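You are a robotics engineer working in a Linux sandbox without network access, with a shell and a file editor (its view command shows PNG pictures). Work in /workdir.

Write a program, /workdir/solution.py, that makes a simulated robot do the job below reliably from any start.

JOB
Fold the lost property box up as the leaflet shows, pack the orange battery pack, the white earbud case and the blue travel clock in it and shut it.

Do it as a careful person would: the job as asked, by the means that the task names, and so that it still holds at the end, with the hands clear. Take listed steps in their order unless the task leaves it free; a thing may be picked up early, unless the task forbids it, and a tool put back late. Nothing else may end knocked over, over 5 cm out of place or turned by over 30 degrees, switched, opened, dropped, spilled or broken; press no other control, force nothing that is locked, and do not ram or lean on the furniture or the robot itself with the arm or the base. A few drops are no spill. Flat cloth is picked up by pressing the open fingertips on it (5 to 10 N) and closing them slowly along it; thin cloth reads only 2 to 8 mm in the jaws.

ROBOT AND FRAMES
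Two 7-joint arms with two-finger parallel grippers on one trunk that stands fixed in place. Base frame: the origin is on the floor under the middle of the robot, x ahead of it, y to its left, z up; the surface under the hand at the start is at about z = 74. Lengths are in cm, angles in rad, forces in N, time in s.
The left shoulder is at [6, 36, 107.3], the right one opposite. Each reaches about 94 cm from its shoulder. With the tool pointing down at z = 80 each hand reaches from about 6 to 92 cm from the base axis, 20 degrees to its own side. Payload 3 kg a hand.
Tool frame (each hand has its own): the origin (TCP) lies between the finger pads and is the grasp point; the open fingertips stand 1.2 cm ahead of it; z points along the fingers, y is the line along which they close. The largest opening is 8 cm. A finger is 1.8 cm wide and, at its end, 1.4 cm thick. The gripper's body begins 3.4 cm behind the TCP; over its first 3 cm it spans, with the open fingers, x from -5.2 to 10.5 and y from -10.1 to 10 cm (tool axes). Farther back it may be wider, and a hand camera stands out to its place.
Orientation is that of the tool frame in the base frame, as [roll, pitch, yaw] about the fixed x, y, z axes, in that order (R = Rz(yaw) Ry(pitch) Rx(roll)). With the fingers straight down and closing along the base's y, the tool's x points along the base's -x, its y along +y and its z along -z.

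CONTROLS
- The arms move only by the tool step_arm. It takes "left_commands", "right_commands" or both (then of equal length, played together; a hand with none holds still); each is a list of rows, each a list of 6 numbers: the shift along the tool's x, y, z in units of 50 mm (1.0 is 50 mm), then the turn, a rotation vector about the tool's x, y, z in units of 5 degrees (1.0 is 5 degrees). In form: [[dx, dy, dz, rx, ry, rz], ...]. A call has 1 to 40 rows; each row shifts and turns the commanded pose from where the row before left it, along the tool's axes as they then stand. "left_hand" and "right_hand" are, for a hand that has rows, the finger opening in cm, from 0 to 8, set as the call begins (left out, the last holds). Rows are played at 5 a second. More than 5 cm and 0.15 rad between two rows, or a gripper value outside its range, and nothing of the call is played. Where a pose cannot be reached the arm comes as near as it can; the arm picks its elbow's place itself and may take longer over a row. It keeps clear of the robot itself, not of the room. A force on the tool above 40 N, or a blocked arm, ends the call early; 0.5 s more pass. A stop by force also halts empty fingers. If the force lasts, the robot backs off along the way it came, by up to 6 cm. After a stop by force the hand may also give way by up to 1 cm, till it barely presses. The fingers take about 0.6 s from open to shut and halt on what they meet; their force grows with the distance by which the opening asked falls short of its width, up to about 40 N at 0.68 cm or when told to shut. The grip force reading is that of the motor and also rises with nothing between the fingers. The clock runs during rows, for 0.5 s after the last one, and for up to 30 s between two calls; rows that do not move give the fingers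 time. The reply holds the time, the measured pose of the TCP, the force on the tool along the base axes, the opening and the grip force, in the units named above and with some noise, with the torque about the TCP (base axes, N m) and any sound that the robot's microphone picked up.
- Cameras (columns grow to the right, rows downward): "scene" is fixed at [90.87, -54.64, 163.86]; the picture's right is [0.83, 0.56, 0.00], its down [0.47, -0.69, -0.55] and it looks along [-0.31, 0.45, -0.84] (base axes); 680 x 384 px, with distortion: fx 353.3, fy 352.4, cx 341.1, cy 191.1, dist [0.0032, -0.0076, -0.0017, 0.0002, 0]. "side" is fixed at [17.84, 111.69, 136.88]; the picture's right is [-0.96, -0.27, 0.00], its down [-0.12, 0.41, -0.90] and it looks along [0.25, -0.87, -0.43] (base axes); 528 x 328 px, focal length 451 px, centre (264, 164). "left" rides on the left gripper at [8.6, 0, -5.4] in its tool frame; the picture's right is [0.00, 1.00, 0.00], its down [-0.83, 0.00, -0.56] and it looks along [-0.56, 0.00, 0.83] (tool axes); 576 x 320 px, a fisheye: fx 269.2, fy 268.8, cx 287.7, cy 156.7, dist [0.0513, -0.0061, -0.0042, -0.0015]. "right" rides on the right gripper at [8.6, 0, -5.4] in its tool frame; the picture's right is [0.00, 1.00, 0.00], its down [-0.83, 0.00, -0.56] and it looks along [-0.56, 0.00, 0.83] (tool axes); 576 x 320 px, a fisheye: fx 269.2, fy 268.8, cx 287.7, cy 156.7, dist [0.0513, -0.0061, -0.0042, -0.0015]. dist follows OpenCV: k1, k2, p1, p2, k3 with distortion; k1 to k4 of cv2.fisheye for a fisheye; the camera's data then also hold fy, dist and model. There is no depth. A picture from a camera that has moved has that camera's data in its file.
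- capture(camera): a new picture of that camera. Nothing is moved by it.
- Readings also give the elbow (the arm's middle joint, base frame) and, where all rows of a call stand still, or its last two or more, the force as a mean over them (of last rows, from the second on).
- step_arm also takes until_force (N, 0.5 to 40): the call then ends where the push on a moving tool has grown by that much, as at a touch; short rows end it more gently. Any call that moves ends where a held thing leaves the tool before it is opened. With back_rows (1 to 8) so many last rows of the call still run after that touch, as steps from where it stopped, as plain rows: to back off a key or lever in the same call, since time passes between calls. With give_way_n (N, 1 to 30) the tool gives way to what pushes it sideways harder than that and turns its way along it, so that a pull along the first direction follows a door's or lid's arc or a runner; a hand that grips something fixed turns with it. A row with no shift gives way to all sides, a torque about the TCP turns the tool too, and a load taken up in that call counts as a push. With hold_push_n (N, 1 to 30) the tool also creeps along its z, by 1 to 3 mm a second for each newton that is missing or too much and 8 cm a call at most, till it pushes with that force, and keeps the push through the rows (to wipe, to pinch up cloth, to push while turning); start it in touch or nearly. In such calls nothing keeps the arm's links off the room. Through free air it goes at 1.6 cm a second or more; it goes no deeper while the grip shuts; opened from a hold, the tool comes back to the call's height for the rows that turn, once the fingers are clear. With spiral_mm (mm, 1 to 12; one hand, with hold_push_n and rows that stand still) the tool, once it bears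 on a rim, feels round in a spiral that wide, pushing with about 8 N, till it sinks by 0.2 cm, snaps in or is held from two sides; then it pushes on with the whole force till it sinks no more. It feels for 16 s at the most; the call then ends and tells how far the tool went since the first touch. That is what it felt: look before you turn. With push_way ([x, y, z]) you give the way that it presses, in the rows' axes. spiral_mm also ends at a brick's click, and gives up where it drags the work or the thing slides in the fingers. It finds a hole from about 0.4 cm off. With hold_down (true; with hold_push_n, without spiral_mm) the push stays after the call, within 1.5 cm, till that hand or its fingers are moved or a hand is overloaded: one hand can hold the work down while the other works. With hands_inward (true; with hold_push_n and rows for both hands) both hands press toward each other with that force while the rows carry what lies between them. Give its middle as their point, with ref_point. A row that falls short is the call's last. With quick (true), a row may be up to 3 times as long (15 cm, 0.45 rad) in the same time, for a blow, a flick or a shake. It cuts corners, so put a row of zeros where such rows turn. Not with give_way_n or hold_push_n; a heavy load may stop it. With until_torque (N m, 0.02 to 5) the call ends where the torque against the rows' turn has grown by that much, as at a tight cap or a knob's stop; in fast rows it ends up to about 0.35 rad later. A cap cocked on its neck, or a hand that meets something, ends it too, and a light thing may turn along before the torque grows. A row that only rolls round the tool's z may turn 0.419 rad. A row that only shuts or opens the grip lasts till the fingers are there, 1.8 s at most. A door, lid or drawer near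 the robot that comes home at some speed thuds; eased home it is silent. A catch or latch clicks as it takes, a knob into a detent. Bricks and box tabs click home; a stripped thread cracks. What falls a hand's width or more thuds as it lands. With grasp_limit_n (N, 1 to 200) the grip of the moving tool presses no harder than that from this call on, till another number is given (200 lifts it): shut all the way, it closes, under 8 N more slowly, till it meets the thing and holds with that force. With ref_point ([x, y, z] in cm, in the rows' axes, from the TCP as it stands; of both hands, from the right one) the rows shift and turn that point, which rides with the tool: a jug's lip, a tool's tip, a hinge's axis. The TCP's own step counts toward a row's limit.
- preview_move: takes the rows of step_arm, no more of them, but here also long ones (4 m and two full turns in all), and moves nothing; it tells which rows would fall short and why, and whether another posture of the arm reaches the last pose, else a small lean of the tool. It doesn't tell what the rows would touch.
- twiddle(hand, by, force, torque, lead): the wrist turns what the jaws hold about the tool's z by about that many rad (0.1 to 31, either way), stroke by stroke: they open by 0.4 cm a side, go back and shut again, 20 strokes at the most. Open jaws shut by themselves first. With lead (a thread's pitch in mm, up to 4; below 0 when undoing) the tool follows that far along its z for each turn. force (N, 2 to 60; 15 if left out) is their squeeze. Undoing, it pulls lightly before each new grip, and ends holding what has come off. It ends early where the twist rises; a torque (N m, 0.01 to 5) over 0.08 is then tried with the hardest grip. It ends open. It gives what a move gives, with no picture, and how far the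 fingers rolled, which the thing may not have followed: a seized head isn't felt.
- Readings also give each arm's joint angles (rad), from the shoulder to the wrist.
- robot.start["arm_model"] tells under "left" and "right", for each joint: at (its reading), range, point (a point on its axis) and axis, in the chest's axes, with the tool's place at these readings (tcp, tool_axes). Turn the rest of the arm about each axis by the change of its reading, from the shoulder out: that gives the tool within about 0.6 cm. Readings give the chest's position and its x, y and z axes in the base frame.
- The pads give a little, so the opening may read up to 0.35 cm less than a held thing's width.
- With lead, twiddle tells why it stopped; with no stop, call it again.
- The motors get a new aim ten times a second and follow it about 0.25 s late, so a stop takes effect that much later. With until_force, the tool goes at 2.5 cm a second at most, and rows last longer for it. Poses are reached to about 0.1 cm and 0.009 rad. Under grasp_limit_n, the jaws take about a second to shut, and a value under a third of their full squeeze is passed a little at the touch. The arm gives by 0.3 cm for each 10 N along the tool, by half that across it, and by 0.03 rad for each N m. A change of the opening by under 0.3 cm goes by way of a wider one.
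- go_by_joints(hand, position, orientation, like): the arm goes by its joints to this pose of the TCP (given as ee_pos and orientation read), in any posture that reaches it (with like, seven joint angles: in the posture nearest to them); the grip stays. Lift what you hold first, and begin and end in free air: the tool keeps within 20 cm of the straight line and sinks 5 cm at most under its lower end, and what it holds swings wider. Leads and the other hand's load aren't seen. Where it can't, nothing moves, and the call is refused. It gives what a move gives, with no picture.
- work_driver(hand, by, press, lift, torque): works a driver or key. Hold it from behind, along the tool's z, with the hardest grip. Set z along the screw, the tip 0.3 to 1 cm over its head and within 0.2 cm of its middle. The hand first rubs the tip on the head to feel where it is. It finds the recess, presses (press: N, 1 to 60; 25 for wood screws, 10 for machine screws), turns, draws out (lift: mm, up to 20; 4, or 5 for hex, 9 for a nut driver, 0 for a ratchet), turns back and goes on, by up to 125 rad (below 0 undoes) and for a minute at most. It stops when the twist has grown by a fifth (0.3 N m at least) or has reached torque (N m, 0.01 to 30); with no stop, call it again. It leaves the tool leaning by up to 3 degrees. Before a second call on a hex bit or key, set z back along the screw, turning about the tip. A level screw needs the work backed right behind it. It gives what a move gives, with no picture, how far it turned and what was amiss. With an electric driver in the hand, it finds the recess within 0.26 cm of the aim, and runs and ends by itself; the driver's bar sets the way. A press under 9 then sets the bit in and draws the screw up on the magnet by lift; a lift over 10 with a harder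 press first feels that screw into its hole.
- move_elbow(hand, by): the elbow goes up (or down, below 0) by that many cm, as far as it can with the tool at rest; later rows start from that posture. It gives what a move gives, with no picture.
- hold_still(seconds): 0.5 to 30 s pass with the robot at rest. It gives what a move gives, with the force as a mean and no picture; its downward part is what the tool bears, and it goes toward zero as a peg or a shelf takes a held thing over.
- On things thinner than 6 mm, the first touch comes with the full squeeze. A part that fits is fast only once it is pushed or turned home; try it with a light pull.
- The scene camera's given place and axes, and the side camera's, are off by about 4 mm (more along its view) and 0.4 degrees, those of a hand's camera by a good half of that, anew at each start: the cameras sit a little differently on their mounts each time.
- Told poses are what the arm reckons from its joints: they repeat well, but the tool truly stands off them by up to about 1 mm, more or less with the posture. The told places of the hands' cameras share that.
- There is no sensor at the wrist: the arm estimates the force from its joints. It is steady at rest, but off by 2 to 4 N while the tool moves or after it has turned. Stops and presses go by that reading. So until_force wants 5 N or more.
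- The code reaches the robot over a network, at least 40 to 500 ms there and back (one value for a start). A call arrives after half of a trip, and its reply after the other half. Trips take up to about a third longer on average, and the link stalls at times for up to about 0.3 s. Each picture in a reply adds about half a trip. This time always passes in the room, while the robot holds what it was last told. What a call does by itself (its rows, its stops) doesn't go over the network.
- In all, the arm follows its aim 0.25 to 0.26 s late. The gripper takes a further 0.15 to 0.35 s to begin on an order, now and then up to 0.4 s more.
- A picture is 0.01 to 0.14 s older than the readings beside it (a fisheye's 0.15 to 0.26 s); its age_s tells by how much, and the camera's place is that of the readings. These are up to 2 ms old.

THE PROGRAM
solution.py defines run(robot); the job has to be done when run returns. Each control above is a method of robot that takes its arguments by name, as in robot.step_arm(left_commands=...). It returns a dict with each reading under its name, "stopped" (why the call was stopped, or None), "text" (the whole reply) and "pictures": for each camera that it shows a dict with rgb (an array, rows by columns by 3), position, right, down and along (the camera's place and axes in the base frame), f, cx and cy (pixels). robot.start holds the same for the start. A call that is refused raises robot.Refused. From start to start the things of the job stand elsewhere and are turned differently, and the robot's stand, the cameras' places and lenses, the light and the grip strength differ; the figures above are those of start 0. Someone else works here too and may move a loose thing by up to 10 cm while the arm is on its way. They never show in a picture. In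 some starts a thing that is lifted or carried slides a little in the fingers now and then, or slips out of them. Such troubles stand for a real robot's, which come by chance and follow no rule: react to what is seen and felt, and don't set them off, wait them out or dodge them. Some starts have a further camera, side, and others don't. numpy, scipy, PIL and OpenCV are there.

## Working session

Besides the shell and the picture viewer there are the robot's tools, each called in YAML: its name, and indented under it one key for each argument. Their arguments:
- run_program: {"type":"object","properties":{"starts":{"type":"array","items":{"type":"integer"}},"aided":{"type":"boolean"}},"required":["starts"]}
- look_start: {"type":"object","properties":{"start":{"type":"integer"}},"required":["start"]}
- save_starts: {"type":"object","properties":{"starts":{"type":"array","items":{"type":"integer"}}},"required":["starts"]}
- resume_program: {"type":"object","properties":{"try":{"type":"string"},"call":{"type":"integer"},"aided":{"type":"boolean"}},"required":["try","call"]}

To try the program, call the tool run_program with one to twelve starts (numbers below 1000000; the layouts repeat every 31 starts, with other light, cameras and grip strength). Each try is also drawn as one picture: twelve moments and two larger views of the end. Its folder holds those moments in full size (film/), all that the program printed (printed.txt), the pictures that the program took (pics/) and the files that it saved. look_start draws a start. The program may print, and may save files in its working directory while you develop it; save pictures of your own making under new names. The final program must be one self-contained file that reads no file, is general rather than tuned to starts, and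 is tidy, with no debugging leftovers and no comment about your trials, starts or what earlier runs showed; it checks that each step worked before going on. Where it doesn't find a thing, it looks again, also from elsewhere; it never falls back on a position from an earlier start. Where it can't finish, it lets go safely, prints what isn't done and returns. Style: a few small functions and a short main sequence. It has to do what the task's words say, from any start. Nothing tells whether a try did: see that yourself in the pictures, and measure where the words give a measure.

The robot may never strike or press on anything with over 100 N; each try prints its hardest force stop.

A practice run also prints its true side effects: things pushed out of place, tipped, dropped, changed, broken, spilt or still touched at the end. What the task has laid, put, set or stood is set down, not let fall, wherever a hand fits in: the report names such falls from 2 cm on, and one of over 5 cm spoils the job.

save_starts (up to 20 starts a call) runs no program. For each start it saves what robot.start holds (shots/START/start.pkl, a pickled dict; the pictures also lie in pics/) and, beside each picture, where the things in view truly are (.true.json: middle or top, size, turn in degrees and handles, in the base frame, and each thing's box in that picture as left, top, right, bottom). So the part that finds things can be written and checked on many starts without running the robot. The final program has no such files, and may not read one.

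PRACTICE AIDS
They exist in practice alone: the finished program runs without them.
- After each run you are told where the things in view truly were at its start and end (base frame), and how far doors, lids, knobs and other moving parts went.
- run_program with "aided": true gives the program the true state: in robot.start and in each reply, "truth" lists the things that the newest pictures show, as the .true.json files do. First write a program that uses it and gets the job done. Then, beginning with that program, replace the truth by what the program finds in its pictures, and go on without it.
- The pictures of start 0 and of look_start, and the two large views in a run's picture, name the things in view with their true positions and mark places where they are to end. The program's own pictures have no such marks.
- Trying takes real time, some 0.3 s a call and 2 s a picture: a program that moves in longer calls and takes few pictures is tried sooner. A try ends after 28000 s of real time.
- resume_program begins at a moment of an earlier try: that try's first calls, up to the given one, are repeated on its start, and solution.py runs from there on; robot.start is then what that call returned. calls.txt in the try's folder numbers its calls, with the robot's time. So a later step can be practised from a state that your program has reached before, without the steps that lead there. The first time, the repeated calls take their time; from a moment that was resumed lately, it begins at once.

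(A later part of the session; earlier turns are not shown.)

```bash
cd /workdir; cat src/a_head.py src/b_arms.py
```

```text
"""Folds the lost property box as its leaflet shows, packs the three things and shuts it.

Lengths are in cm and angles in degrees. Places on the box are (u, v, h): u across it, away from
the robot; v along it, from the lid toward the front wall; h above the table. The hand on the
side of the front wall is the box's front hand, the other one its back hand.
"""
import math

import cv2
import numpy as np
from scipy.optimize import least_squares
from scipy.spatial.transform import Rotation

X, Y, Z = np.eye(3)
HANDS = ('left', 'right')
SIDE = {'left': 1, 'right': -1}
TABLE = 74.0                    # height of the table top
REACH = 76.0                    # level distance from the shoulder that an upright hand reaches well
TIP = (0, 0, 1.2)               # middle of the fingertips, in the tool frame
TOE = (-0.9, 0, 1.2)            # their edge on the side away from the camera
CAMERA = np.array([8.6, 0, -5.4])

HALF_U, HALF_V, WALL, LID, WING = 9.6, 8.45, 5.2, 16.2, 4.5
WING_U, WING_V = 9.2, -23.45
THINGS = {                      # length, width, height
    'orange battery pack': (8.2, 4.2, 2.0),
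    'white earbud case': (5.8, 4.4, 2.2),
    'blue travel clock': (5.2, 5.2, 1.8),
}


class Trouble(Exception):
    """A move or a look did not go as planned; the step may be tried again."""


class Unfinished(Exception):
    """A step could not be done."""


# ---------------------------------------------------------------- geometry

def vec(*values):
    return np.array(values, float)


def unit(v):
    return v / np.linalg.norm(v)


def sin(angle):
    return math.sin(math.radians(angle))


def cos(angle):
    return math.cos(math.radians(angle))


def tan(angle):
    return math.tan(math.radians(angle))


def heading(v):
    return math.degrees(math.atan2(v[1], v[0]))


def wrap(angle, middle=0, period=360):
    return (angle - middle + period / 2) % period + middle - period / 2


def spin(axis, angle):
    return Rotation.from_rotvec(unit(axis) * math.radians(angle)).as_matrix()


def turned(pose, point, axis, angle):
    R = spin(axis, angle)
    return point + R @ (pose[0] - point), R @ pose[1]


def shoulder(hand):
    return vec(6, 36 * SIDE[hand], TABLE)


class Frame:
    """Axes (u, v, h) on the table. They are mirrored where v points to the robot's right."""

    def __init__(self, origin, course):
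        self.origin, self.course = vec(origin[0], origin[1], TABLE), course
        v = vec(cos(course), sin(course), 0)
        self.mirror = 1 if v[1] > 0 else -1
        self.axes = np.column_stack([np.cross(v, Z) * self.mirror, v, Z])
        self.front, self.back = HANDS[::self.mirror]

    def point(self, u, v, h=0):
        return self.origin + self.axes @ vec(u, v, h)

    def place(self, local):
        return self.origin + np.asarray(local) @ self.axes.T

    def toward(self, other, share):
        return Frame(self.origin + (other.origin - self.origin) * share,
                     self.course + wrap(other.course - self.course) * share)

    def near(self, other, distance, angle):
        return (np.linalg.norm(self.origin - other.origin) < distance
                and abs(wrap(self.course - other.course)) < angle)

    def pose(self, u, v, h, cam=180, lu=0, lv=0, at=TIP):
        """The tool's point `at` on (u, v, h), its camera toward `cam`, leaning by lu and lv."""
        z = -unit(self.axes @ vec(tan(lu), tan(lv), 1))
        x = self.axes @ vec(cos(cam), sin(cam), 0)
        x = unit(x - z * (x @ z))
        R = np.column_stack([x, np.cross(z, x), z])
        return self.point(u, v, h) - R @ (vec(*at) * vec(1, self.mirror, 1)), R


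BASE = Frame((0, 0), 90)


# ---------------------------------------------------------------- moving the arms

def split(hand, R):
    """An orientation as a lean and a heading within the range of that hand's wrist."""
    axis = np.cross(-Z, R[:, 2])
    lean = axis * math.acos(min(1.0, -R[2, 2])) / max(np.linalg.norm(axis), 1e-9)
    return lean, wrap(heading(Rotation.from_rotvec(-lean).apply(R[:, 0])), 180 - 45 * SIDE[hand])


def between(hand, a, b, share):
    (lean_a, head_a), (lean_b, head_b) = split(hand, a[1]), split(hand, b[1])
    lean = Rotation.from_rotvec(lean_a + (lean_b - lean_a) * share).as_matrix()
    return a[0] + (b[0] - a[0]) * share, lean @ spin(Z, head_a + (head_b - head_a) * share) @ np.diag([1., -1, -1])


def rows_of(start, path):
    rows = []
    for (p, R), (q, S) in zip([start] + path, path):
        turn = Rotation.from_matrix(R.T @ S).as_rotvec(degrees=True)
        rows.append(np.r_[R.T @ (q - p) / 5, turn / 5].tolist())
    return rows


class Arms:
    """Plays paths of tool poses, each a (position, rotation) pair, and checks that they arrive."""

    def __init__(self, robot):
        self.robot, self.readings, self.text = robot, robot.start, ''
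        self.aim = {hand: self.pose(hand) for hand in HANDS}

    def pose(self, hand):
        R = Rotation.from_euler('xyz', self.readings[hand + '_orientation']).as_matrix()
        return vec(*self.readings[hand + '_ee_pos']), R

    def width(self, hand):
        return self.readings[hand + '_gripper_width']

    def call(self, name, **arguments):
        try:
            reply = getattr(self.robot, name)(**arguments)
        except self.robot.Refused as refusal:
            raise Trouble(f'{name} was refused: {refusal}') from None
        if 'left_ee_pos' in reply:
            self.readings, self.text = reply, reply['text']
        return reply

    def wait(self, seconds):
        self.call('hold_still', seconds=seconds)

    def way(self, hand, *poses, step=3.0, turn=7.0):
        """Rows from the present aim through the poses, slowing down before each."""
        a, path = self.aim[hand], []
        for b in poses:
            (lean_a, head_a), (lean_b, head_b) = split(hand, a[1]), split(hand, b[1])
            angle = math.hypot(math.degrees(np.linalg.norm(lean_b - lean_a)), head_b - head_a)
            length = np.linalg.norm(b[0] - a[0])
            n = max(1, math.ceil(length / step), math.ceil(angle / turn))
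            marks = list(range(1, n)) + ([n - 0.4, n - 0.1] if length / n > 1.2 else []) + [n]
            path += [between(hand, a, b, mark / n) for mark in marks]
            a = b
        return path

    def play(self, paths, grip=None, pressing=False, **options):
        """With `pressing`, the hands keep their aim beyond the place where they stand."""
        n = max(map(len, paths.values()))
        paths = {hand: path + path[-1:] * (n - len(path)) for hand, path in paths.items()}
        for first in range(0, n, 40):
            arguments = dict(options)
            for hand, path in paths.items():
                arguments[hand + '_commands'] = rows_of(self.aim[hand], path[first:first + 40])
                if grip is not None:
                    arguments[hand + '_hand'] = float(grip)
            trouble = self.call('step_arm', **arguments)['stopped']
            for hand, path in paths.items():
                self.aim[hand] = path[first:first + 40][-1]
                miss = np.linalg.norm(self.aim[hand][0] - self.pose(hand)[0])
                if miss > 1.3 and 'hold_push_n' not in options:
                    trouble = trouble or f'the {hand} hand fell short by {miss:.1f} cm'
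            if trouble or not (pressing or first + 40 < n):
                self.aim.update({hand: self.pose(hand) for hand in (HANDS if trouble else paths)})
            if trouble:
                raise Trouble(trouble)

    def go(self, hand, *poses, grip=None, step=3.0, turn=7.0, **options):
        self.play({hand: self.way(hand, *poses, step=step, turn=turn)}, grip, **options)

    def both(self, poses, grip=None):
        self.play({hand: self.way(hand, *route) for hand, route in poses.items()}, grip)

    def grip(self, hand, opening, **options):
        self.play({hand: [self.aim[hand]] * 5}, opening, **options)
        return self.width(hand)

    def shifted(self, hand, by):
        return self.aim[hand][0] + by, self.aim[hand][1]

    def raised(self, hand, height=10):
        return self.shifted(hand, Z * max(0, TABLE + height - self.aim[hand][0][2]))

    def press(self, hand, force, rows=4, **options):
        down = self.aim[hand][1].T @ -Z
        self.play({hand: [self.aim[hand]] * rows}, hold_push_n=force, push_way=down.tolist(), **options)

    def aside(self, *hands):
        """Raises the hands and takes them out to their own sides."""
        self.both({hand: [self.raised(hand, 15), BASE.pose(48, 44 * SIDE[hand], 24)] for hand in hands})

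    def back_off(self):
        """Lets go of any card and draws both hands out along their fingers."""
        for hand in HANDS:
            for move in (lambda: self.grip(hand, max(2.5, self.width(hand))),
                         lambda: self.go(hand, self.shifted(hand, -self.aim[hand][1][:, 2] * 5), step=1),
                         lambda: self.go(hand, self.raised(hand, 15))):
                try:
                    move()
                except Trouble as trouble:
                    print(f'while backing off: {trouble}')
```

```bash
cd /workdir; cat src/d_steps.py
```

```text
# ---------------------------------------------------------------- handling the card

class Hinge:
    """A point on a panel's crease, and the edge of a shut hand's fingertips that works the panel."""

    def __init__(self, box, u, v, outward, cam, lv=0):
        self.box, self.spot, self.cam, self.lv = box, vec(u, v), cam, lv
        self.outward = vec(cos(outward), sin(outward))
        self.toe = (-0.9 * cos(outward - cam), 0, 1.2)

    def pose(self, out, h, lean):
        lu, lv = self.outward * lean
        return self.box.pose(*(self.spot + self.outward * out), h, self.cam, lu, lv + self.lv, self.toe)

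    def arc(self, angle, radius, lean):
        """On the panel's underside when the panel is folded up by that angle."""
        return self.pose(radius * cos(angle) + 0.1 * sin(angle), 0.1 + radius * sin(angle) - 0.1 * cos(angle), lean)


def hold_down(arms, hand, box, u, v, *attitude):
    arms.go(hand, arms.raised(hand), box.pose(u, v, 9, *attitude), grip=0)
    arms.go(hand, box.pose(u, v, 1.0, *attitude))
    arms.press(hand, 25, hold_down=True)


def ease_up(arms, hand):
    arms.go(hand, arms.shifted(hand, Z * 2.5), step=0.3)
    arms.go(hand, arms.raised(hand, 12))


def pinch(arms, hand, pose_at, height, opening, thickness):
    """Comes down over an upright wall and grips it."""
    arms.go(hand, arms.raised(hand), pose_at(9), grip=opening)
    arms.go(hand, pose_at(height))
    width = arms.grip(hand, 0, grasp_limit_n=200)
    if not thickness[0] < width < thickness[1]:
        raise Trouble(f'the {hand} hand holds {width:.2f} cm where it expected a wall')


def pinch_side(arms, hand, box, side, end, flare=0):
    def pose_at(h):
        return box.pose(side * (HALF_U + (h - 0.1) * tan(flare)), 5.8 * end, h, 180 - 90 * end, flare * side, 22 * end)
    pinch(arms, hand, pose_at, 3.2, 4.5, (0.05, 0.5))


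def pinch_front(arms, box, u):
    pinch(arms, box.front, lambda h: box.pose(u, 8.2, h), 3.0, 4, (0.4, 1.0))


def let_go(arms, hand, opening=4):
    arms.grip(hand, opening)
    arms.go(hand, arms.raised(hand, 12))


def tipping(arms, hand, box, u, angle):
    """The path of a hand that holds the box and tips it about the line at u on the table."""
    axis = np.cross(Z, box.axes[:, 0] * np.sign(u))
    return [turned(arms.aim[hand], box.point(u, 0), axis, t) for t in np.linspace(0, angle, 2 + int(angle / 3))]


def reach_under(arms, hand, hinge, length):
    """Brings the fingertips under a panel that stands out over the table's edge."""
    arms.go(hand, arms.raised(hand), hinge.pose(length + 1.8, 9, 25), hinge.pose(length + 1.8, -2.3, 25),
            hinge.pose(length - 0.8, -2.3, 25), grip=0)


def crease(arms, hand, hinge, length, over, overhanging, lean=10):
    """Folds a panel well past upright and keeps it there a while, since it springs back."""
    def pose(out, h):
        return hinge.pose(out, h, lean * np.clip(1 - out / (length - 1.3), 0, 1))

    def arc(t):
        radius = length - 1.2
        return pose(radius * cos(t) + 0.1 * sin(t), 0.1 + radius * sin(t) - 0.1 * cos(t))

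    if overhanging:
        reach_under(arms, hand, hinge, length)
        rise = [hinge.arc(t, length - np.interp(t, [0, 90], [0.8, 1.2]), np.interp(t, [0, 90], [25, lean]))
                for t in range(-15, 91, 15)]
    else:
        arms.go(hand, arms.raised(hand), pose(length + 0.8, 9), pose(length + 0.8, 0.45), grip=0)
        rise = [pose((length - 0.1) * cos(t), max(0.45, length * sin(t) - 1.1)) for t in range(15, 86, 10)]
    arms.go(hand, *rise, step=1.5)
    arms.go(hand, *map(arc, np.linspace(90, over, 9)), step=1.0)
    arms.wait(5)
    arms.go(hand, *map(arc, np.linspace(over, 70, 7)), pose(length - 1.3, length - 1), pose(length - 1.3, 10), step=1.5)


def leaning_in(hand, point, cam):
    """A pose with the fingertips on the point, leaning toward the shoulder where it is far out."""
    away = (point - shoulder(hand))[:2]
    lean = min(25.0, max(0.0, np.linalg.norm(away) - REACH) * 2.8)
    return BASE.pose(point[0], point[1], point[2] - TABLE, cam, *(-unit(away) * lean))


def drag_spot(hand, box, goal, v, edge):
    def room(u):
        ends = [frame.point(u, v) for frame in (box, goal)]
        return min(min(p[0] - edge, REACH + 3 - np.linalg.norm(p - shoulder(hand))) for p in ends) - 0.3 * abs(u)
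    return max(range(-6, 7, 2), key=room), v


def drag(arms, box, goal, edge):
    """Slides the flat blank to the goal under a fingertip of each hand."""
    spots = {box.front: drag_spot(box.front, box, goal, 11, edge), box.back: drag_spot(box.back, box, goal, -22, edge)}

    def poses(frame, h):
        return {hand: leaning_in(hand, frame.point(*spot, h), 180) for hand, spot in spots.items()}

    arms.both({hand: [arms.raised(hand, 15), poses(box, 14)[hand], poses(box, 0.8)[hand]] for hand in spots}, grip=0)
    arms.play({hand: arms.way(hand, pose, step=0.1) for hand, pose in poses(box, -0.1).items()}, pressing=True)
    n = 2 + int(max(np.linalg.norm(box.point(*spot) - goal.point(*spot)) for spot in spots.values()) / 0.8)
    path = [poses(box.toward(goal, k / n), -0.1) for k in range(1, n + 1)]
    arms.play({hand: [step[hand] for step in path] for hand in spots}, pressing=True)
    arms.both({hand: [arms.shifted(hand, Z * 3)] for hand in spots})


def carry_box(arms, hand, box, goal):
    """Slides the box to the goal by the wall that the hand holds."""
    angle, shift = wrap(goal.course - box.course), goal.origin - box.origin
    n = 2 + int(max(np.linalg.norm(shift), abs(angle)) / 2)
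    path = []
    for k in range(1, n + 1):
        share = (1 - cos(180 * k / n)) / 2
        p, R = turned(arms.aim[hand], box.origin, Z, angle * share)
        path.append((p + shift * share + Z * 0.15 * min(1, 5 * share, 5 - 5 * share), R))
    arms.play({hand: path})


# ---------------------------------------------------------------- the folds

def start_far_side(arms, box):
    """Holds the far side flat and lifts the rest, so that the side stays a little off the table."""
    front, back = box.front, box.back
    arms.both({front: [arms.raised(front), box.pose(-10, 14, 13, 90)], back: [arms.raised(back), box.pose(10, -14, 13, 230)]})
    hinge, length = Hinge(box, HALF_U, 3, 180, 0), 2 * HALF_U + WALL
    reach_under(arms, front, hinge, length)
    hold_down(arms, back, box, HALF_U + 2.7, -7, 250, 10, -8)
    lift = [hinge.arc(t, length - 0.8, 25) for t in np.linspace(-4, 35, 14)]
    arms.go(front, *lift)
    arms.wait(3)
    arms.go(front, *lift[:3:-1], hinge.pose(length + 3, 2, 25))
    ease_up(arms, back)


def fold_side(arms, box, side, over):
    """Side 1 is the far one, side -1 the near one, which stands out over the table's edge."""
    holder, worker = (box.front, box.back)[::side]
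    arms.both({worker: [arms.raised(worker), box.pose(15 * side, -13 * side, 12, 90 + 90 * side)],
               holder: [arms.raised(holder), box.pose(-7 * side, 15 * side, 12, 180 - 90 * side)]})
    hold_down(arms, holder, box, -7 * side, 6 * side, 180 - 90 * side, *HOLD_LEAN[side])
    crease(arms, worker, Hinge(box, HALF_U * side, -7.3 * side, 90 - 90 * side, 90 + 90 * side, WORK_LEAN[side]), WALL, over, side < 0)
    ease_up(arms, holder)


HOLD_LEAN = {1: (12, 13), -1: (-8, -18)}
WORK_LEAN = {1: -3, -1: 5}


def fold_ear(arms, box, side, end, over):
    """Swings an ear in while the other hand steadies the side that it hangs on."""
    worker, holder = (box.front, box.back)[::end]
    cam = 180 - 70 * end

    def pose(t, gap, h=3.0):
        facing = cos(cam) * side * cos(t) + sin(cam) * end * sin(t)
        off = gap + 0.1 + 0.9 * abs(facing) + 1.8 * math.sqrt(max(0, 1 - facing ** 2))
        return box.pose(side * (9.85 - 4 * sin(t) + off * cos(t)), end * (8.03 + 4 * cos(t) + off * sin(t)), h, cam, 0, 10 * end)

    arms.go(worker, arms.raised(worker), pose(-25, 1.5, 10), grip=0)
    pinch_side(arms, holder, box, side, -end, 5)
    arms.go(worker, pose(-25, 1.5))
    arms.go(worker, *[pose(t, 0) for t in np.linspace(-12, over, 14)], step=1.2)
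    arms.wait(5)
    arms.go(worker, *[pose(t, 0.3) for t in np.linspace(over, 55, 7)], step=1.5)
    arms.go(worker, arms.raised(worker, 12))
    let_go(arms, holder)


def scoop(arms, hand, holder, box, hinge, length):
    """The holder tips the box, so that the other hand gets under the end of a flat panel."""
    up = tipping(arms, holder, box, -HALF_U, 18)
    arms.go(hand, arms.raised(hand, 12), hinge.pose(length + 3, 12, 28), hinge.pose(length + 3, 2.6, 28), grip=0)
    arms.play({holder: up})
    arms.go(hand, hinge.pose(length - 1.2, 2.6, 28))
    arms.play({holder: up[::-1]})


def raise_front_wall(arms, box):
    hinge = Hinge(box, 7, HALF_V, 90, 90)
    scoop(arms, box.front, box.back, box, hinge, 10.65)
    arms.go(box.front, *[hinge.arc(t, 9.75 - t / 180, 28 - t / 9) for t in range(22, 93, 7)], step=1.5)
    arms.wait(3)
    arms.go(box.front, hinge.pose(9, 9, 10), step=1.5)


def roll_inner_wall(arms, box):
    """One finger backs the front wall while the other rolls the inner wall over and down."""
    def pose(v, h, lean, opening=5.6):
        return box.pose(-1, v, h, 180, 0, lean, (0, (opening - 0.4) / 2, 1.2))

    hand = box.front
    arms.go(hand, arms.raised(hand, 13), pose(26, 12, 20), pose(26, 3.3, 43), grip=5.6)
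    for place in ((18, 3.3, 43), (15, 4.6, 43), (12, 4.8, 43), (10, 4.5, 43), (8.65, 4.2, 43), (8.65, 3.9, 31), (8.65, 3.6, 20)):
        arms.go(hand, pose(*place), step=1.0, turn=4)
    for place in ((8.65, 3.1, 15, 5.1), (8.65, 2.6, 10, 4.6), (8.65, 2.2, 7, 4.0), (8.65, 1.9, 5, 3.4),
                  (8.65, 1.9, 2, 2.6), (8.6, 1.9, 0, 1.8), (8.6, 1.9, 0, 1.1)):
        path = [between(hand, arms.aim[hand], pose(*place), share) for share in (1 / 3, 2 / 3, 1, 1)]
        arms.play({hand: path}, place[3], grasp_limit_n=25)
    width = arms.grip(hand, 0)
    let_go(arms, hand, 3)
    if not 0.4 < width < 1.0:
        raise Trouble(f'the front wall is {width:.2f} cm thick')


def press_tabs_home(arms, box):
    hand = box.front
    for u in (5.1, -5.1):
        arms.go(hand, arms.raised(hand), box.pose(u, 8.0, 9), box.pose(u, 8.0, 6.1), grip=0)
        arms.press(hand, 20, 12)
        print('tabs', u, [l for l in arms.text.split('\n') if 'heard' in l], arms.pose(hand)[0][2] - TABLE - 1.2)
        arms.go(hand, arms.shifted(hand, Z * 2), step=0.3)


def raise_back_wall(arms, box):
    """Swings the back wall up with the lid on it. The front hand holds the front wall."""
    hinge, length = Hinge(box, 4, -HALF_V, 270, 270), 25.95
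    scoop(arms, box.back, box.front, box, hinge, length)
    sweep = [hinge.arc(t, length - 1.3 - t / 75, min(43, 28 + t * 14 / 90)) for t in np.linspace(10, 110, 11)]
    arms.go(box.back, *sweep, step=2)
    arms.wait(2)
    arms.go(box.back, *sweep[:0:-1], hinge.pose(30, 11, 35), hinge.pose(30, 26, 30), step=2)


def fold_flap(arms, box, rise):
    """Grips the flap of the raised lid and folds it while laying the lid back on the table."""
    def pose(rise, angle, out=2.8):
        v = -HALF_V - 21.35 * cos(rise) - out * cos(rise + angle)
        return box.pose(0, v, 0.1 + 21.35 * sin(rise) + out * sin(rise + angle), 180, 0, rise + angle - 90)

    hand = box.back
    arms.go(hand, pose(rise, 0, 8), grip=8)
    arms.go(hand, pose(rise, 0))
    if arms.grip(hand, 0) < 0.05:
        raise Trouble('the flap is not between the fingers')
    arms.go(hand, *[pose(rise + (2 - rise) * k, 120 * k) for k in np.linspace(0, 1, 12)])
    arms.wait(5)
    arms.go(hand, pose(2, 105), pose(2, 90), pose(2, 75))
    arms.grip(hand, 5)
    arms.go(hand, pose(2, 75, 9), arms.raised(hand, 14))


def start_far_wing(arms, box):
    """Holds the far wing flat and tips the box, so that the wing stays a little off the table."""
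    pinch_front(arms, box, -5)
    hold_down(arms, box.back, box, WING_U + 2.3, WING_V, 250, 10, -8)
    up = tipping(arms, box.front, box, 9.5, 39)
    arms.play({box.front: up})
    arms.wait(3)
    arms.play({box.front: up[::-1]})
    ease_up(arms, box.back)
    let_go(arms, box.front)


def fold_wing(arms, box, side, over):
    front, back = box.front, box.back
    cam = 90 + 90 * side
    arms.both({back: [arms.raised(back, 13), box.pose(13 * side, WING_V - 12, 14, cam)],
               front: [arms.raised(front, 13), box.pose(-6.5 * side, WING_V + 13, 13, 110)]})
    hold_down(arms, front, box, *WING_HOLD[side])
    crease(arms, back, Hinge(box, WING_U * side, WING_V - 3, 90 - 90 * side, cam, -3), WING, over, side < 0, 16 - 3 * side)
    ease_up(arms, front)


WING_HOLD = {1: (-6.5, WING_V + 7.3, 110, -10, 5), -1: (7, WING_V + 7.5, 100, 6, 10)}


def lid_point(angle, out, off=0.0):
    """(v, h) on the lid when it has swung by that angle; the back wall stands up first."""
    wall = min(90, 0.76 * angle)
    return vec(-HALF_V - 5.23 * cos(wall) - out * cos(angle) - off * sin(angle),
               0.1 + 5.23 * sin(wall) + out * sin(angle) - off * cos(angle))


def behind_lid(box, angle, gap=0.1):
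    u, lu = np.interp(angle, [130, 157], [0, 1.5]), np.interp(angle, [130, 157], [0, 8])
    out, lean = np.interp(angle, [72, 100, 135], [10, 12, 12.5]), np.interp(angle, [100, 150, 170], [42, 35, 31])
    return box.pose(u, *lid_point(angle, out, gap), 270, lu, -lean, TOE)


def swing_lid(arms, box):
    """The front hand lifts the lid by its flap; the back hand takes it over and swings it on."""
    def on_flap(angle, out=2.9):
        way = angle + np.interp(angle, [2, 30], [88, 68])
        return box.pose(0, *(lid_point(angle, LID) + out * vec(-cos(way), sin(way))), 180, 0, way - 90, (0, 0, 0))

    def before_wall(gap):
        return box.pose(0, 8.65 + gap, 4.2, 90, 0, 30, TOE)

    front, back = box.front, box.back
    arms.aside(back)
    arms.go(front, arms.raised(front, 15), on_flap(2, 13), grip=8)
    arms.go(front, on_flap(2))
    if arms.grip(front, 0) < 0.05:
        raise Trouble('the flap is not between the fingers')
    arms.go(front, *map(on_flap, np.linspace(2, 80, 13)))
    arms.go(back, behind_lid(box, 80, 14), behind_lid(box, 80, 0.3), grip=0)
    arms.grip(front, 3)
    arms.go(front, on_flap(80, 10))
    arms.go(front, box.pose(0, 14, 22, 135, 0, 30), box.pose(0, 14, 12, 90, 0, 30), before_wall(3), before_wall(0), grip=7)
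    arms.go(back, *[behind_lid(box, t) for t in np.linspace(80, 135, 10)], step=2)
    arms.go(front, before_wall(6))


def tuck_flap(arms, box):
    """The front hand bends the flap in while the back hand lowers the lid."""
    def toe(v, h):
        return box.pose(-1.5, v, h, 90, -10, 36, TOE)

    front, back = box.front, box.back
    arms.go(front, toe(16, 10), grip=0)
    arms.go(back, *[behind_lid(box, t) for t in np.linspace(135, 157, 6)], step=2)
    arms.go(front, toe(11, 9.8), toe(9, 9.2), toe(7.5, 8.6), toe(6.2, 8.4), step=0.7)
    angles, marks = np.linspace(157, 167, 8), [157, 164, 167]
    arms.play({back: [behind_lid(box, t) for t in angles],
               front: [toe(np.interp(t, marks, [6.2, 6.6, 7.0]), np.interp(t, marks, [8.4, 7.3, 7.0])) for t in angles]})
    arms.go(front, toe(19, 13))
    arms.go(back, *[behind_lid(box, t) for t in np.linspace(167, 171, 4)])
    ease_up(arms, back)


def press_lid(arms, box):
    hand = box.front
    arms.go(hand, arms.raised(hand, 14), box.pose(0, 5.8, 13, 90), box.pose(0, 5.8, 9, 90), grip=0)
    arms.go(hand, box.pose(0, 5.8, 5.35, 90), step=0.2)
    arms.wait(2)
    ease_up(arms, hand)
```

```bash
cd /workdir; cat src/c_see.py
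```

```text
# ---------------------------------------------------------------- the shape of the box

def strip(half, v0, v1, half1=None):
    return [(-half, v0), (half, v0), (half1 or half, v1), (-(half1 or half), v1)]


def make_panels():
    """Each panel's parent, a point of its crease, its outward way and its outline, lying flat."""
    panels = {
        'floor': (None, (0, 0), (0, 1), strip(HALF_U, -HALF_V, HALF_V)),
        'front wall': ('floor', (0, HALF_V), (0, 1), strip(9.5, HALF_V, 13.65)),
        'wall top': ('front wall', (0, 13.65), (0, 1), strip(9.1, 13.65, 14.13)),
        'inner wall': ('wall top', (0, 14.13), (0, 1), strip(9.1, 14.13, 19.1)),
        'back wall': ('floor', (0, -HALF_V), (0, -1), strip(9.5, -HALF_V, -13.68)),
        'lid': ('back wall', (0, -13.68), (0, -1), strip(WING_U, -13.68, -29.88)),
        'flap': ('lid', (0, -29.88), (0, -1), strip(8.7, -29.88, -34.4, 7.6)),
    }
    wing = [(9.2, -14.2), (10.9, -15.0), (12.4, -16.7), (13.7, -19.1), (13.7, -27.8), (9.2, -29.4)]
    ear = [(9.75, 8.23), (14.7, 8.23), (14.7, 12.2), (13.7, 14.1), (9.75, 14.1)]
    for s, side in SIDES.items():
        wall = [(9.6, -8.23), (14.8, -8.23), (14.8, 8.23), (9.6, 8.23)]
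        panels[f'{side} side'] = ('floor', (s * HALF_U, 0), (s, 0), [(s * u, v) for u, v in wall])
        panels[f'{side} wing'] = ('lid', (s * WING_U, 0), (s, 0), [(s * u, v) for u, v in wing])
        for e, end in ENDS.items():
            panels[f'{side} {end} ear'] = (f'{side} side', (0, e * 8.23), (0, e), [(s * u, e * v) for u, v in ear])
    return panels


def rim(corners):
    """Points along an outline in the middle of the card's thickness, and the outline's way there."""
    points, ways = [], []
    for a, b in zip(corners, corners[1:] + corners[:1]):
        a, b = vec(*a, 0.1), vec(*b, 0.1)
        n = max(1, round(np.linalg.norm(b - a) / 0.7))
        points += [a + (b - a) * k / n for k in range(n)]
        ways += [unit(b - a) * (k > 0) for k in range(n)]
    return np.array(points), np.array(ways)


SIDES, ENDS = {-1: 'near', 1: 'far'}, {-1: 'back', 1: 'front'}
PANELS = make_panels()
RIMS = {name: rim(panel[3]) for name, panel in PANELS.items()}


def folded(angles):
    """Each panel's rim points, rim ways and normal in (u, v, h) with the creases at these angles."""
    moves, shapes = {None: (np.eye(3), np.zeros(3))}, {}
    for name, (parent, spot, outward, _) in PANELS.items():
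        R, pivot = spin(np.cross(vec(*outward, 0), Z), angles.get(name, 0)), vec(*spot, 0.1)
        P, shift = moves[parent]
        R, shift = moves[name] = P @ R, shift + P @ (pivot - R @ pivot)
        shapes[name] = RIMS[name][0] @ R.T + shift, RIMS[name][1] @ R.T, R[:, 2]
    return shapes


# ---------------------------------------------------------------- pictures

def sample(image, pixels):
    grid = np.atleast_2d(pixels[..., 0]).astype(np.float32), np.atleast_2d(pixels[..., 1]).astype(np.float32)
    out = cv2.remap(image, *grid, cv2.INTER_LINEAR)
    return out.reshape(pixels.shape[:-1] + image.shape[2:])


class View:
    """A picture with its camera. Colours are told as ratios to the colour of the table."""

    def __init__(self, picture, offset=(0,) * 6, tool=None, opening=8.0):
        self.data, self.offset = picture, np.array(offset, float)
        self.axes = np.column_stack([picture[key] for key in ('right', 'down', 'along')])
        self.rgb = picture['rgb'].astype(np.float32) + 3
        self.usable = np.zeros(self.rgb.shape[:2], np.float32)
        self.usable[2:-2, 2:-2] = self.rgb[2:-2, 2:-2].max(2) > 10
        if tool is not None:
            self.hide_gripper(tool, opening)
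        smooth = cv2.GaussianBlur(self.rgb, (0, 0), 0.9)
        ratio = np.log(smooth / self.table_colour(smooth))
        self.rgb /= self.table_colour(smooth)
        self.warm, self.red = ratio[..., 0] - ratio[..., 2], ratio[..., 0] - ratio[..., 1]
        self.light = ratio.mean(2)
        self.card = np.clip((self.warm - 0.12) / 0.26, 0, 1) * (self.warm < 0.95)

    def hide_gripper(self, tool, opening):
        for s in (-1, 1):
            finger = [(x, s * (opening / 2 + y), z) for x in (-1.3, 1.3) for z, out in ((1.5, 1.9), (-3.4, 3.4)) for y in (-0.3, out)]
            body = [(x, s * y, -3.2) for x in (-3, 2.6) for y in np.linspace(0, 10.5, 8)]
            for part in (finger, body):
                pixels = self.project(tool[0] + np.array(part) @ tool[1].T, np.zeros(6), 1.7)
                cv2.fillConvexPoly(self.usable, cv2.convexHull(pixels.astype(np.int32)), 0)

    def table_colour(self, smooth):
        pixels = self.project(level_grid((42, 84), (-60, 60), 0, 0.7)).reshape(-1, 2)
        colours = sample(smooth, pixels)[sample(self.usable, pixels) > 0.99]
        if len(colours) < 50:
            colours = smooth[self.usable > 0]
        warm = np.log(colours[:, 0] / colours[:, 2])
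        plain = colours[abs(warm - np.percentile(warm, 15)) < 0.1]
        return np.median(plain / plain.mean(1, keepdims=True), 0) * np.median(plain)

    def project(self, points, offset=None, widest=1.15):
        offset = self.offset if offset is None else offset
        local = ((points - self.data['position']) @ self.axes - offset[:3]) @ Rotation.from_rotvec(offset[3:], degrees=True).as_matrix()
        radius = np.hypot(local[..., 0], local[..., 1]) + 1e-9
        t = np.arctan2(radius, local[..., 2])
        k = np.r_[self.data.get('dist', []), np.zeros(5)]
        if self.data.get('model') == 'fisheye':
            bent = np.minimum(t, 1.2)
            out = t * (1 + sum(k[i] * bent ** (2 * i + 2) for i in range(4)))
        else:
            out = np.tan(np.minimum(t, widest))
            out = out * (1 + k[0] * np.minimum(out, 1.4) ** 2 + k[1] * np.minimum(out, 1.4) ** 4)
        scale = np.where(t < widest, out, 3.0) / radius
        focal = vec(self.data['f'], self.data.get('fy', self.data['f']))
        return local[..., :2] * scale[..., None] * focal + vec(self.data['cx'], self.data['cy'])

    def flat(self, image, grid):
        """The image as it falls on a grid of points, and where it is seen at all."""
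        pixels = self.project(grid)
        return sample(image, pixels), sample(self.usable, pixels) > 0.99

    def silhouette(self, box, shapes):
        mask = np.zeros(self.usable.shape, np.uint8)
        for points, _, _ in shapes.values():
            cv2.fillPoly(mask, [np.round(self.project(box.place(points)) * 16).astype(np.int32)], 255, cv2.LINE_AA, 4)
        return mask.astype(np.float32) / 255


def level_grid(xs, ys, height, density):
    """Points on a level plane; rows run with x and columns with y."""
    x, y = np.meshgrid(*(np.arange(a, b, 1 / density) for a, b in (xs, ys)), indexing='ij')
    return np.dstack([x, y, np.full_like(x, TABLE + height)])


def take(arms, hand, offset):
    arms.wait(0.5)
    picture = arms.call('capture', camera=hand)['pictures'][hand]
    return View(picture, offset, arms.pose(hand), arms.width(hand))


def camera_over(frame, u, v, h, pitch=15, cam=180):
    return frame.pose(u, v, h, cam, -pitch * cos(cam), -pitch * sin(cam), CAMERA)


# ---------------------------------------------------------------- finding the table

def contrast(view, grid, axis):
    colour, seen = view.flat(cv2.GaussianBlur(view.rgb, (0, 0), 1), grid)
    colour, seen = np.moveaxis(np.log(colour + 0.05), axis, 0), np.moveaxis(seen, axis, 0)
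    return colour[4:] - colour[:-4], seen[4:] & seen[:-4]


def find_edge(views):
    """The x of the table's near edge: the line on the table's plane that all views agree on."""
    grid, total = level_grid((25, 70), (-55, 55), 0, 4), 0
    for view in views:
        change, seen = contrast(view, grid, 0)
        total = total + (np.minimum(np.linalg.norm(change, axis=2), 0.25) * seen).mean(1)
    return grid[2 + total.argmax(), 0, 0]


def find_end(view, side, edge):
    """The y of the table's end on one side: the first long straight line on the way out."""
    grid = level_grid((edge + 2, edge + 34), (40, 90), 0, 4) * vec(1, side, 1)
    change, seen = contrast(view, grid, 1)
    for row, (line, valid) in enumerate(zip(change, seen)):
        if valid.mean() < 0.3 or np.linalg.norm(np.median(line[valid], 0)) > 0.07:
            return grid[0, row + 2, 1]
    return grid[0, -1, 1]


# ---------------------------------------------------------------- finding the box

def footprint(box, shapes, grid):
    mask = np.zeros(grid.shape[:2], np.uint8)
    cell = grid[1, 0, 0] - grid[0, 0, 0]
    for points, _, _ in shapes.values():
        cells = (box.place(points) - grid[0, 0])[:, 1::-1] / cell
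        cv2.fillPoly(mask, [np.round(cells * 16).astype(np.int32)], 1, cv2.LINE_8, 4)
    return mask


def search_box(views, angles, courses):
    """The place and course at which the box's outline best covers the card seen from above."""
    grid = level_grid((-10, 140), (-105, 105), 0.2, 1.5)
    votes, count = 0, 0
    for view in views:
        card, seen = view.flat(view.card, grid)
        votes, count = votes + (2 * card - 1) * seen, count + seen
    votes = (votes / np.maximum(count, 1)).astype(np.float32)
    window, shapes, best = level_grid((-40, 40), (-40, 40), 0, 1.5), folded(angles), (-np.inf, None)
    for course in courses:
        inside = footprint(Frame((0, 0), course), shapes, window)
        template = 2.0 * inside - cv2.dilate(inside, np.ones((7, 7), np.uint8))
        _, score, _, (column, row) = cv2.minMaxLoc(cv2.matchTemplate(votes, template.astype(np.float32), cv2.TM_CCORR))
        if score > best[0]:
            best = score, Frame(grid[row, column] - window[0, 0], course)
    return best[1]


def match_rim(view, box, shapes, trusted, span):
    """Pairs points of the box's outline with the card's edge, sought within `span` pixels."""
    points, ways = (np.vstack([shapes[name][i] for name in trusted]) for i in (0, 1))
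    normals = np.vstack([np.tile(shapes[name][2], (len(shapes[name][0]), 1)) for name in trusted])
    pixels = view.project(box.place(points))
    along = view.project(box.place(points + ways * 0.2)) - pixels
    length = np.linalg.norm(along, axis=1)
    out = along[:, ::-1] * vec(1, -1) / (length[:, None] + 1e-9)
    mask = view.silhouette(box, shapes)
    sense = sample(mask, pixels - 3.5 * out) - sample(mask, pixels + 3.5 * out)
    out *= np.sign(sense)[:, None]
    face = ((view.project(box.place(points + normals * 0.1)) - pixels) * out).sum(1)
    points = points + normals * 0.1 * np.sign(face)[:, None]
    keep = (abs(sense) > 0.95) & (length > 0.4) & (sample(view.usable, pixels) > 0.99)
    points, pixels, out = points[keep], pixels[keep], out[keep]
    if not keep.any():
        return points, pixels, out, 0
    steps = np.arange(-span - 5, span + 5.1, 0.5)
    lines = pixels[:, None] + steps[:, None] * out[:, None]
    card, seen = sample(view.card, lines), sample(view.usable, lines)
    brown = sample(view.rgb[..., 0] - view.rgb[..., 2], lines)
    drop = cv2.filter2D(card, -1, np.r_[np.ones(7), 0, -np.ones(7)][None] / 7)
    at = 10 + (drop - 0.01 * abs(steps))[:, 10:-10].argmax(1)
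    each = np.arange(len(at))
    around = (each[:, None], at[:, None] + np.arange(-9, 10))
    inner, outer = brown[around][:, :4].mean(1), brown[around][:, -4:].mean(1)
    shift = steps[at] + 5.5 * ((brown[around][:, 4:-4].mean(1) - outer) / np.maximum(inner - outer, 0.05) - 0.5)
    found = (drop[each, at] > 0.55) & (seen[around].min(1) > 0.99)
    return points[found], (pixels + shift[:, None] * out)[found], out[found], len(at)


def fit_box(views, box, angles, trusted, calibrate=False):
    """Refines the box's place, and with `calibrate` the seat of the views' camera on its mount.

    Returns the box and the share of its outline that was found where it should be.
    """
    shapes = folded(angles)
    for span in (20, 10, 4, 3):
        matches = [match_rim(view, box, shapes, trusted, span) for view in views]
        if sum(len(match[0]) for match in matches) < 15:
            return box, 0.0

        def errors(x):
            moved = Frame(box.origin[:2] + x[:2], box.course + x[2])
            offset = x[3:] if calibrate else None
            return np.concatenate([((view.project(moved.place(points), offset) - edges) * out).sum(1)
                                   for view, (points, edges, out, _) in zip(views, matches)])

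        def with_prior(x):
            return np.r_[errors(x), x[:3] * 0.05, x[3:] * 2]

        start = np.r_[np.zeros(3), views[0].offset if calibrate else []]
        x = least_squares(with_prior, start, loss='cauchy', f_scale=span / 4, diff_step=None).x
        share = (abs(errors(x)) < 2).sum() / sum(match[3] for match in matches)
        box = Frame(box.origin[:2] + x[:2], box.course + x[2])
        for view in views if calibrate else ():
            view.offset = x[3:]
    return box, share


def panel_angle(view, box, angles, name, candidates):
    """The angle of one crease at which the box's silhouette is most like the card in the picture."""
    misfit = np.array([(abs(view.silhouette(box, folded({**angles, name: angle})) - view.card) * view.usable).sum()
                       for angle in candidates])
    return float(candidates[np.flatnonzero(misfit < misfit.min() + 4)[0]])


# ---------------------------------------------------------------- finding the things

def thing_colour(view, name):
    if 'orange' in name:
        return (view.warm > 0.85) & (view.red > 0.33)
    if 'blue' in name:
        return view.warm < -0.28
    plain = (abs(view.warm) < 0.2) * view.usable
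    level = cv2.blur(view.light * plain, (151, 151)) / (cv2.blur(plain, (151, 151)) + 1e-3)
    return (view.light - level > 0.17) & (view.warm > -0.12) & (view.warm < 0.26)


def find_thing(view, name, xs, ys, floor=0.0):
    """The best match for the thing within the bounds: (misfit, middle, course of its length)."""
    length, width, height = THINGS[name]
    colour = cv2.morphologyEx(thing_colour(view, name).astype(np.uint8), cv2.MORPH_OPEN, np.ones((3, 3), np.uint8))
    colour = cv2.morphologyEx(colour, cv2.MORPH_CLOSE, np.ones((5, 5), np.uint8))
    top, foot = level_grid(xs, ys, floor + height - 0.25, 5), level_grid(xs, ys, floor + 0.35, 5)
    found = []
    for contour in cv2.findContours(colour, cv2.RETR_EXTERNAL, cv2.CHAIN_APPROX_SIMPLE)[0]:
        if not 100 < cv2.contourArea(cv2.convexHull(contour)) < 40000:
            continue
        blob = cv2.fillConvexPoly(np.zeros(colour.shape, np.float32), cv2.convexHull(contour), 1)
        cells = np.argwhere((view.flat(blob, top)[0] > 0.5) & (view.flat(blob, foot)[0] > 0.5)).astype(np.float32)
        if len(cells) < 150:
            continue
        middle, size, angle = cv2.minAreaRect(cells)
        ring = (cv2.dilate(blob, np.ones((15, 15))) - cv2.dilate(blob, np.ones((7, 7)))) * view.usable > 0
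        misfit = abs(max(size) / 5 - length) + abs(min(size) / 5 - width)
        misfit += 6 * colour[ring].mean() + 4 * max(0, 0.9 - len(cells) / (size[0] * size[1] + 1))
        misfit += 20 * (1 - view.usable[cv2.dilate(blob, np.ones((5, 5))) > 0].mean())
        found.append((misfit, top[0, 0] * vec(1, 1, 0) + vec(middle[0] / 5, middle[1] / 5, TABLE), angle + 90 * (size[0] < size[1])))
    return min(found, key=lambda match: match[0], default=(np.inf, None, None))
```

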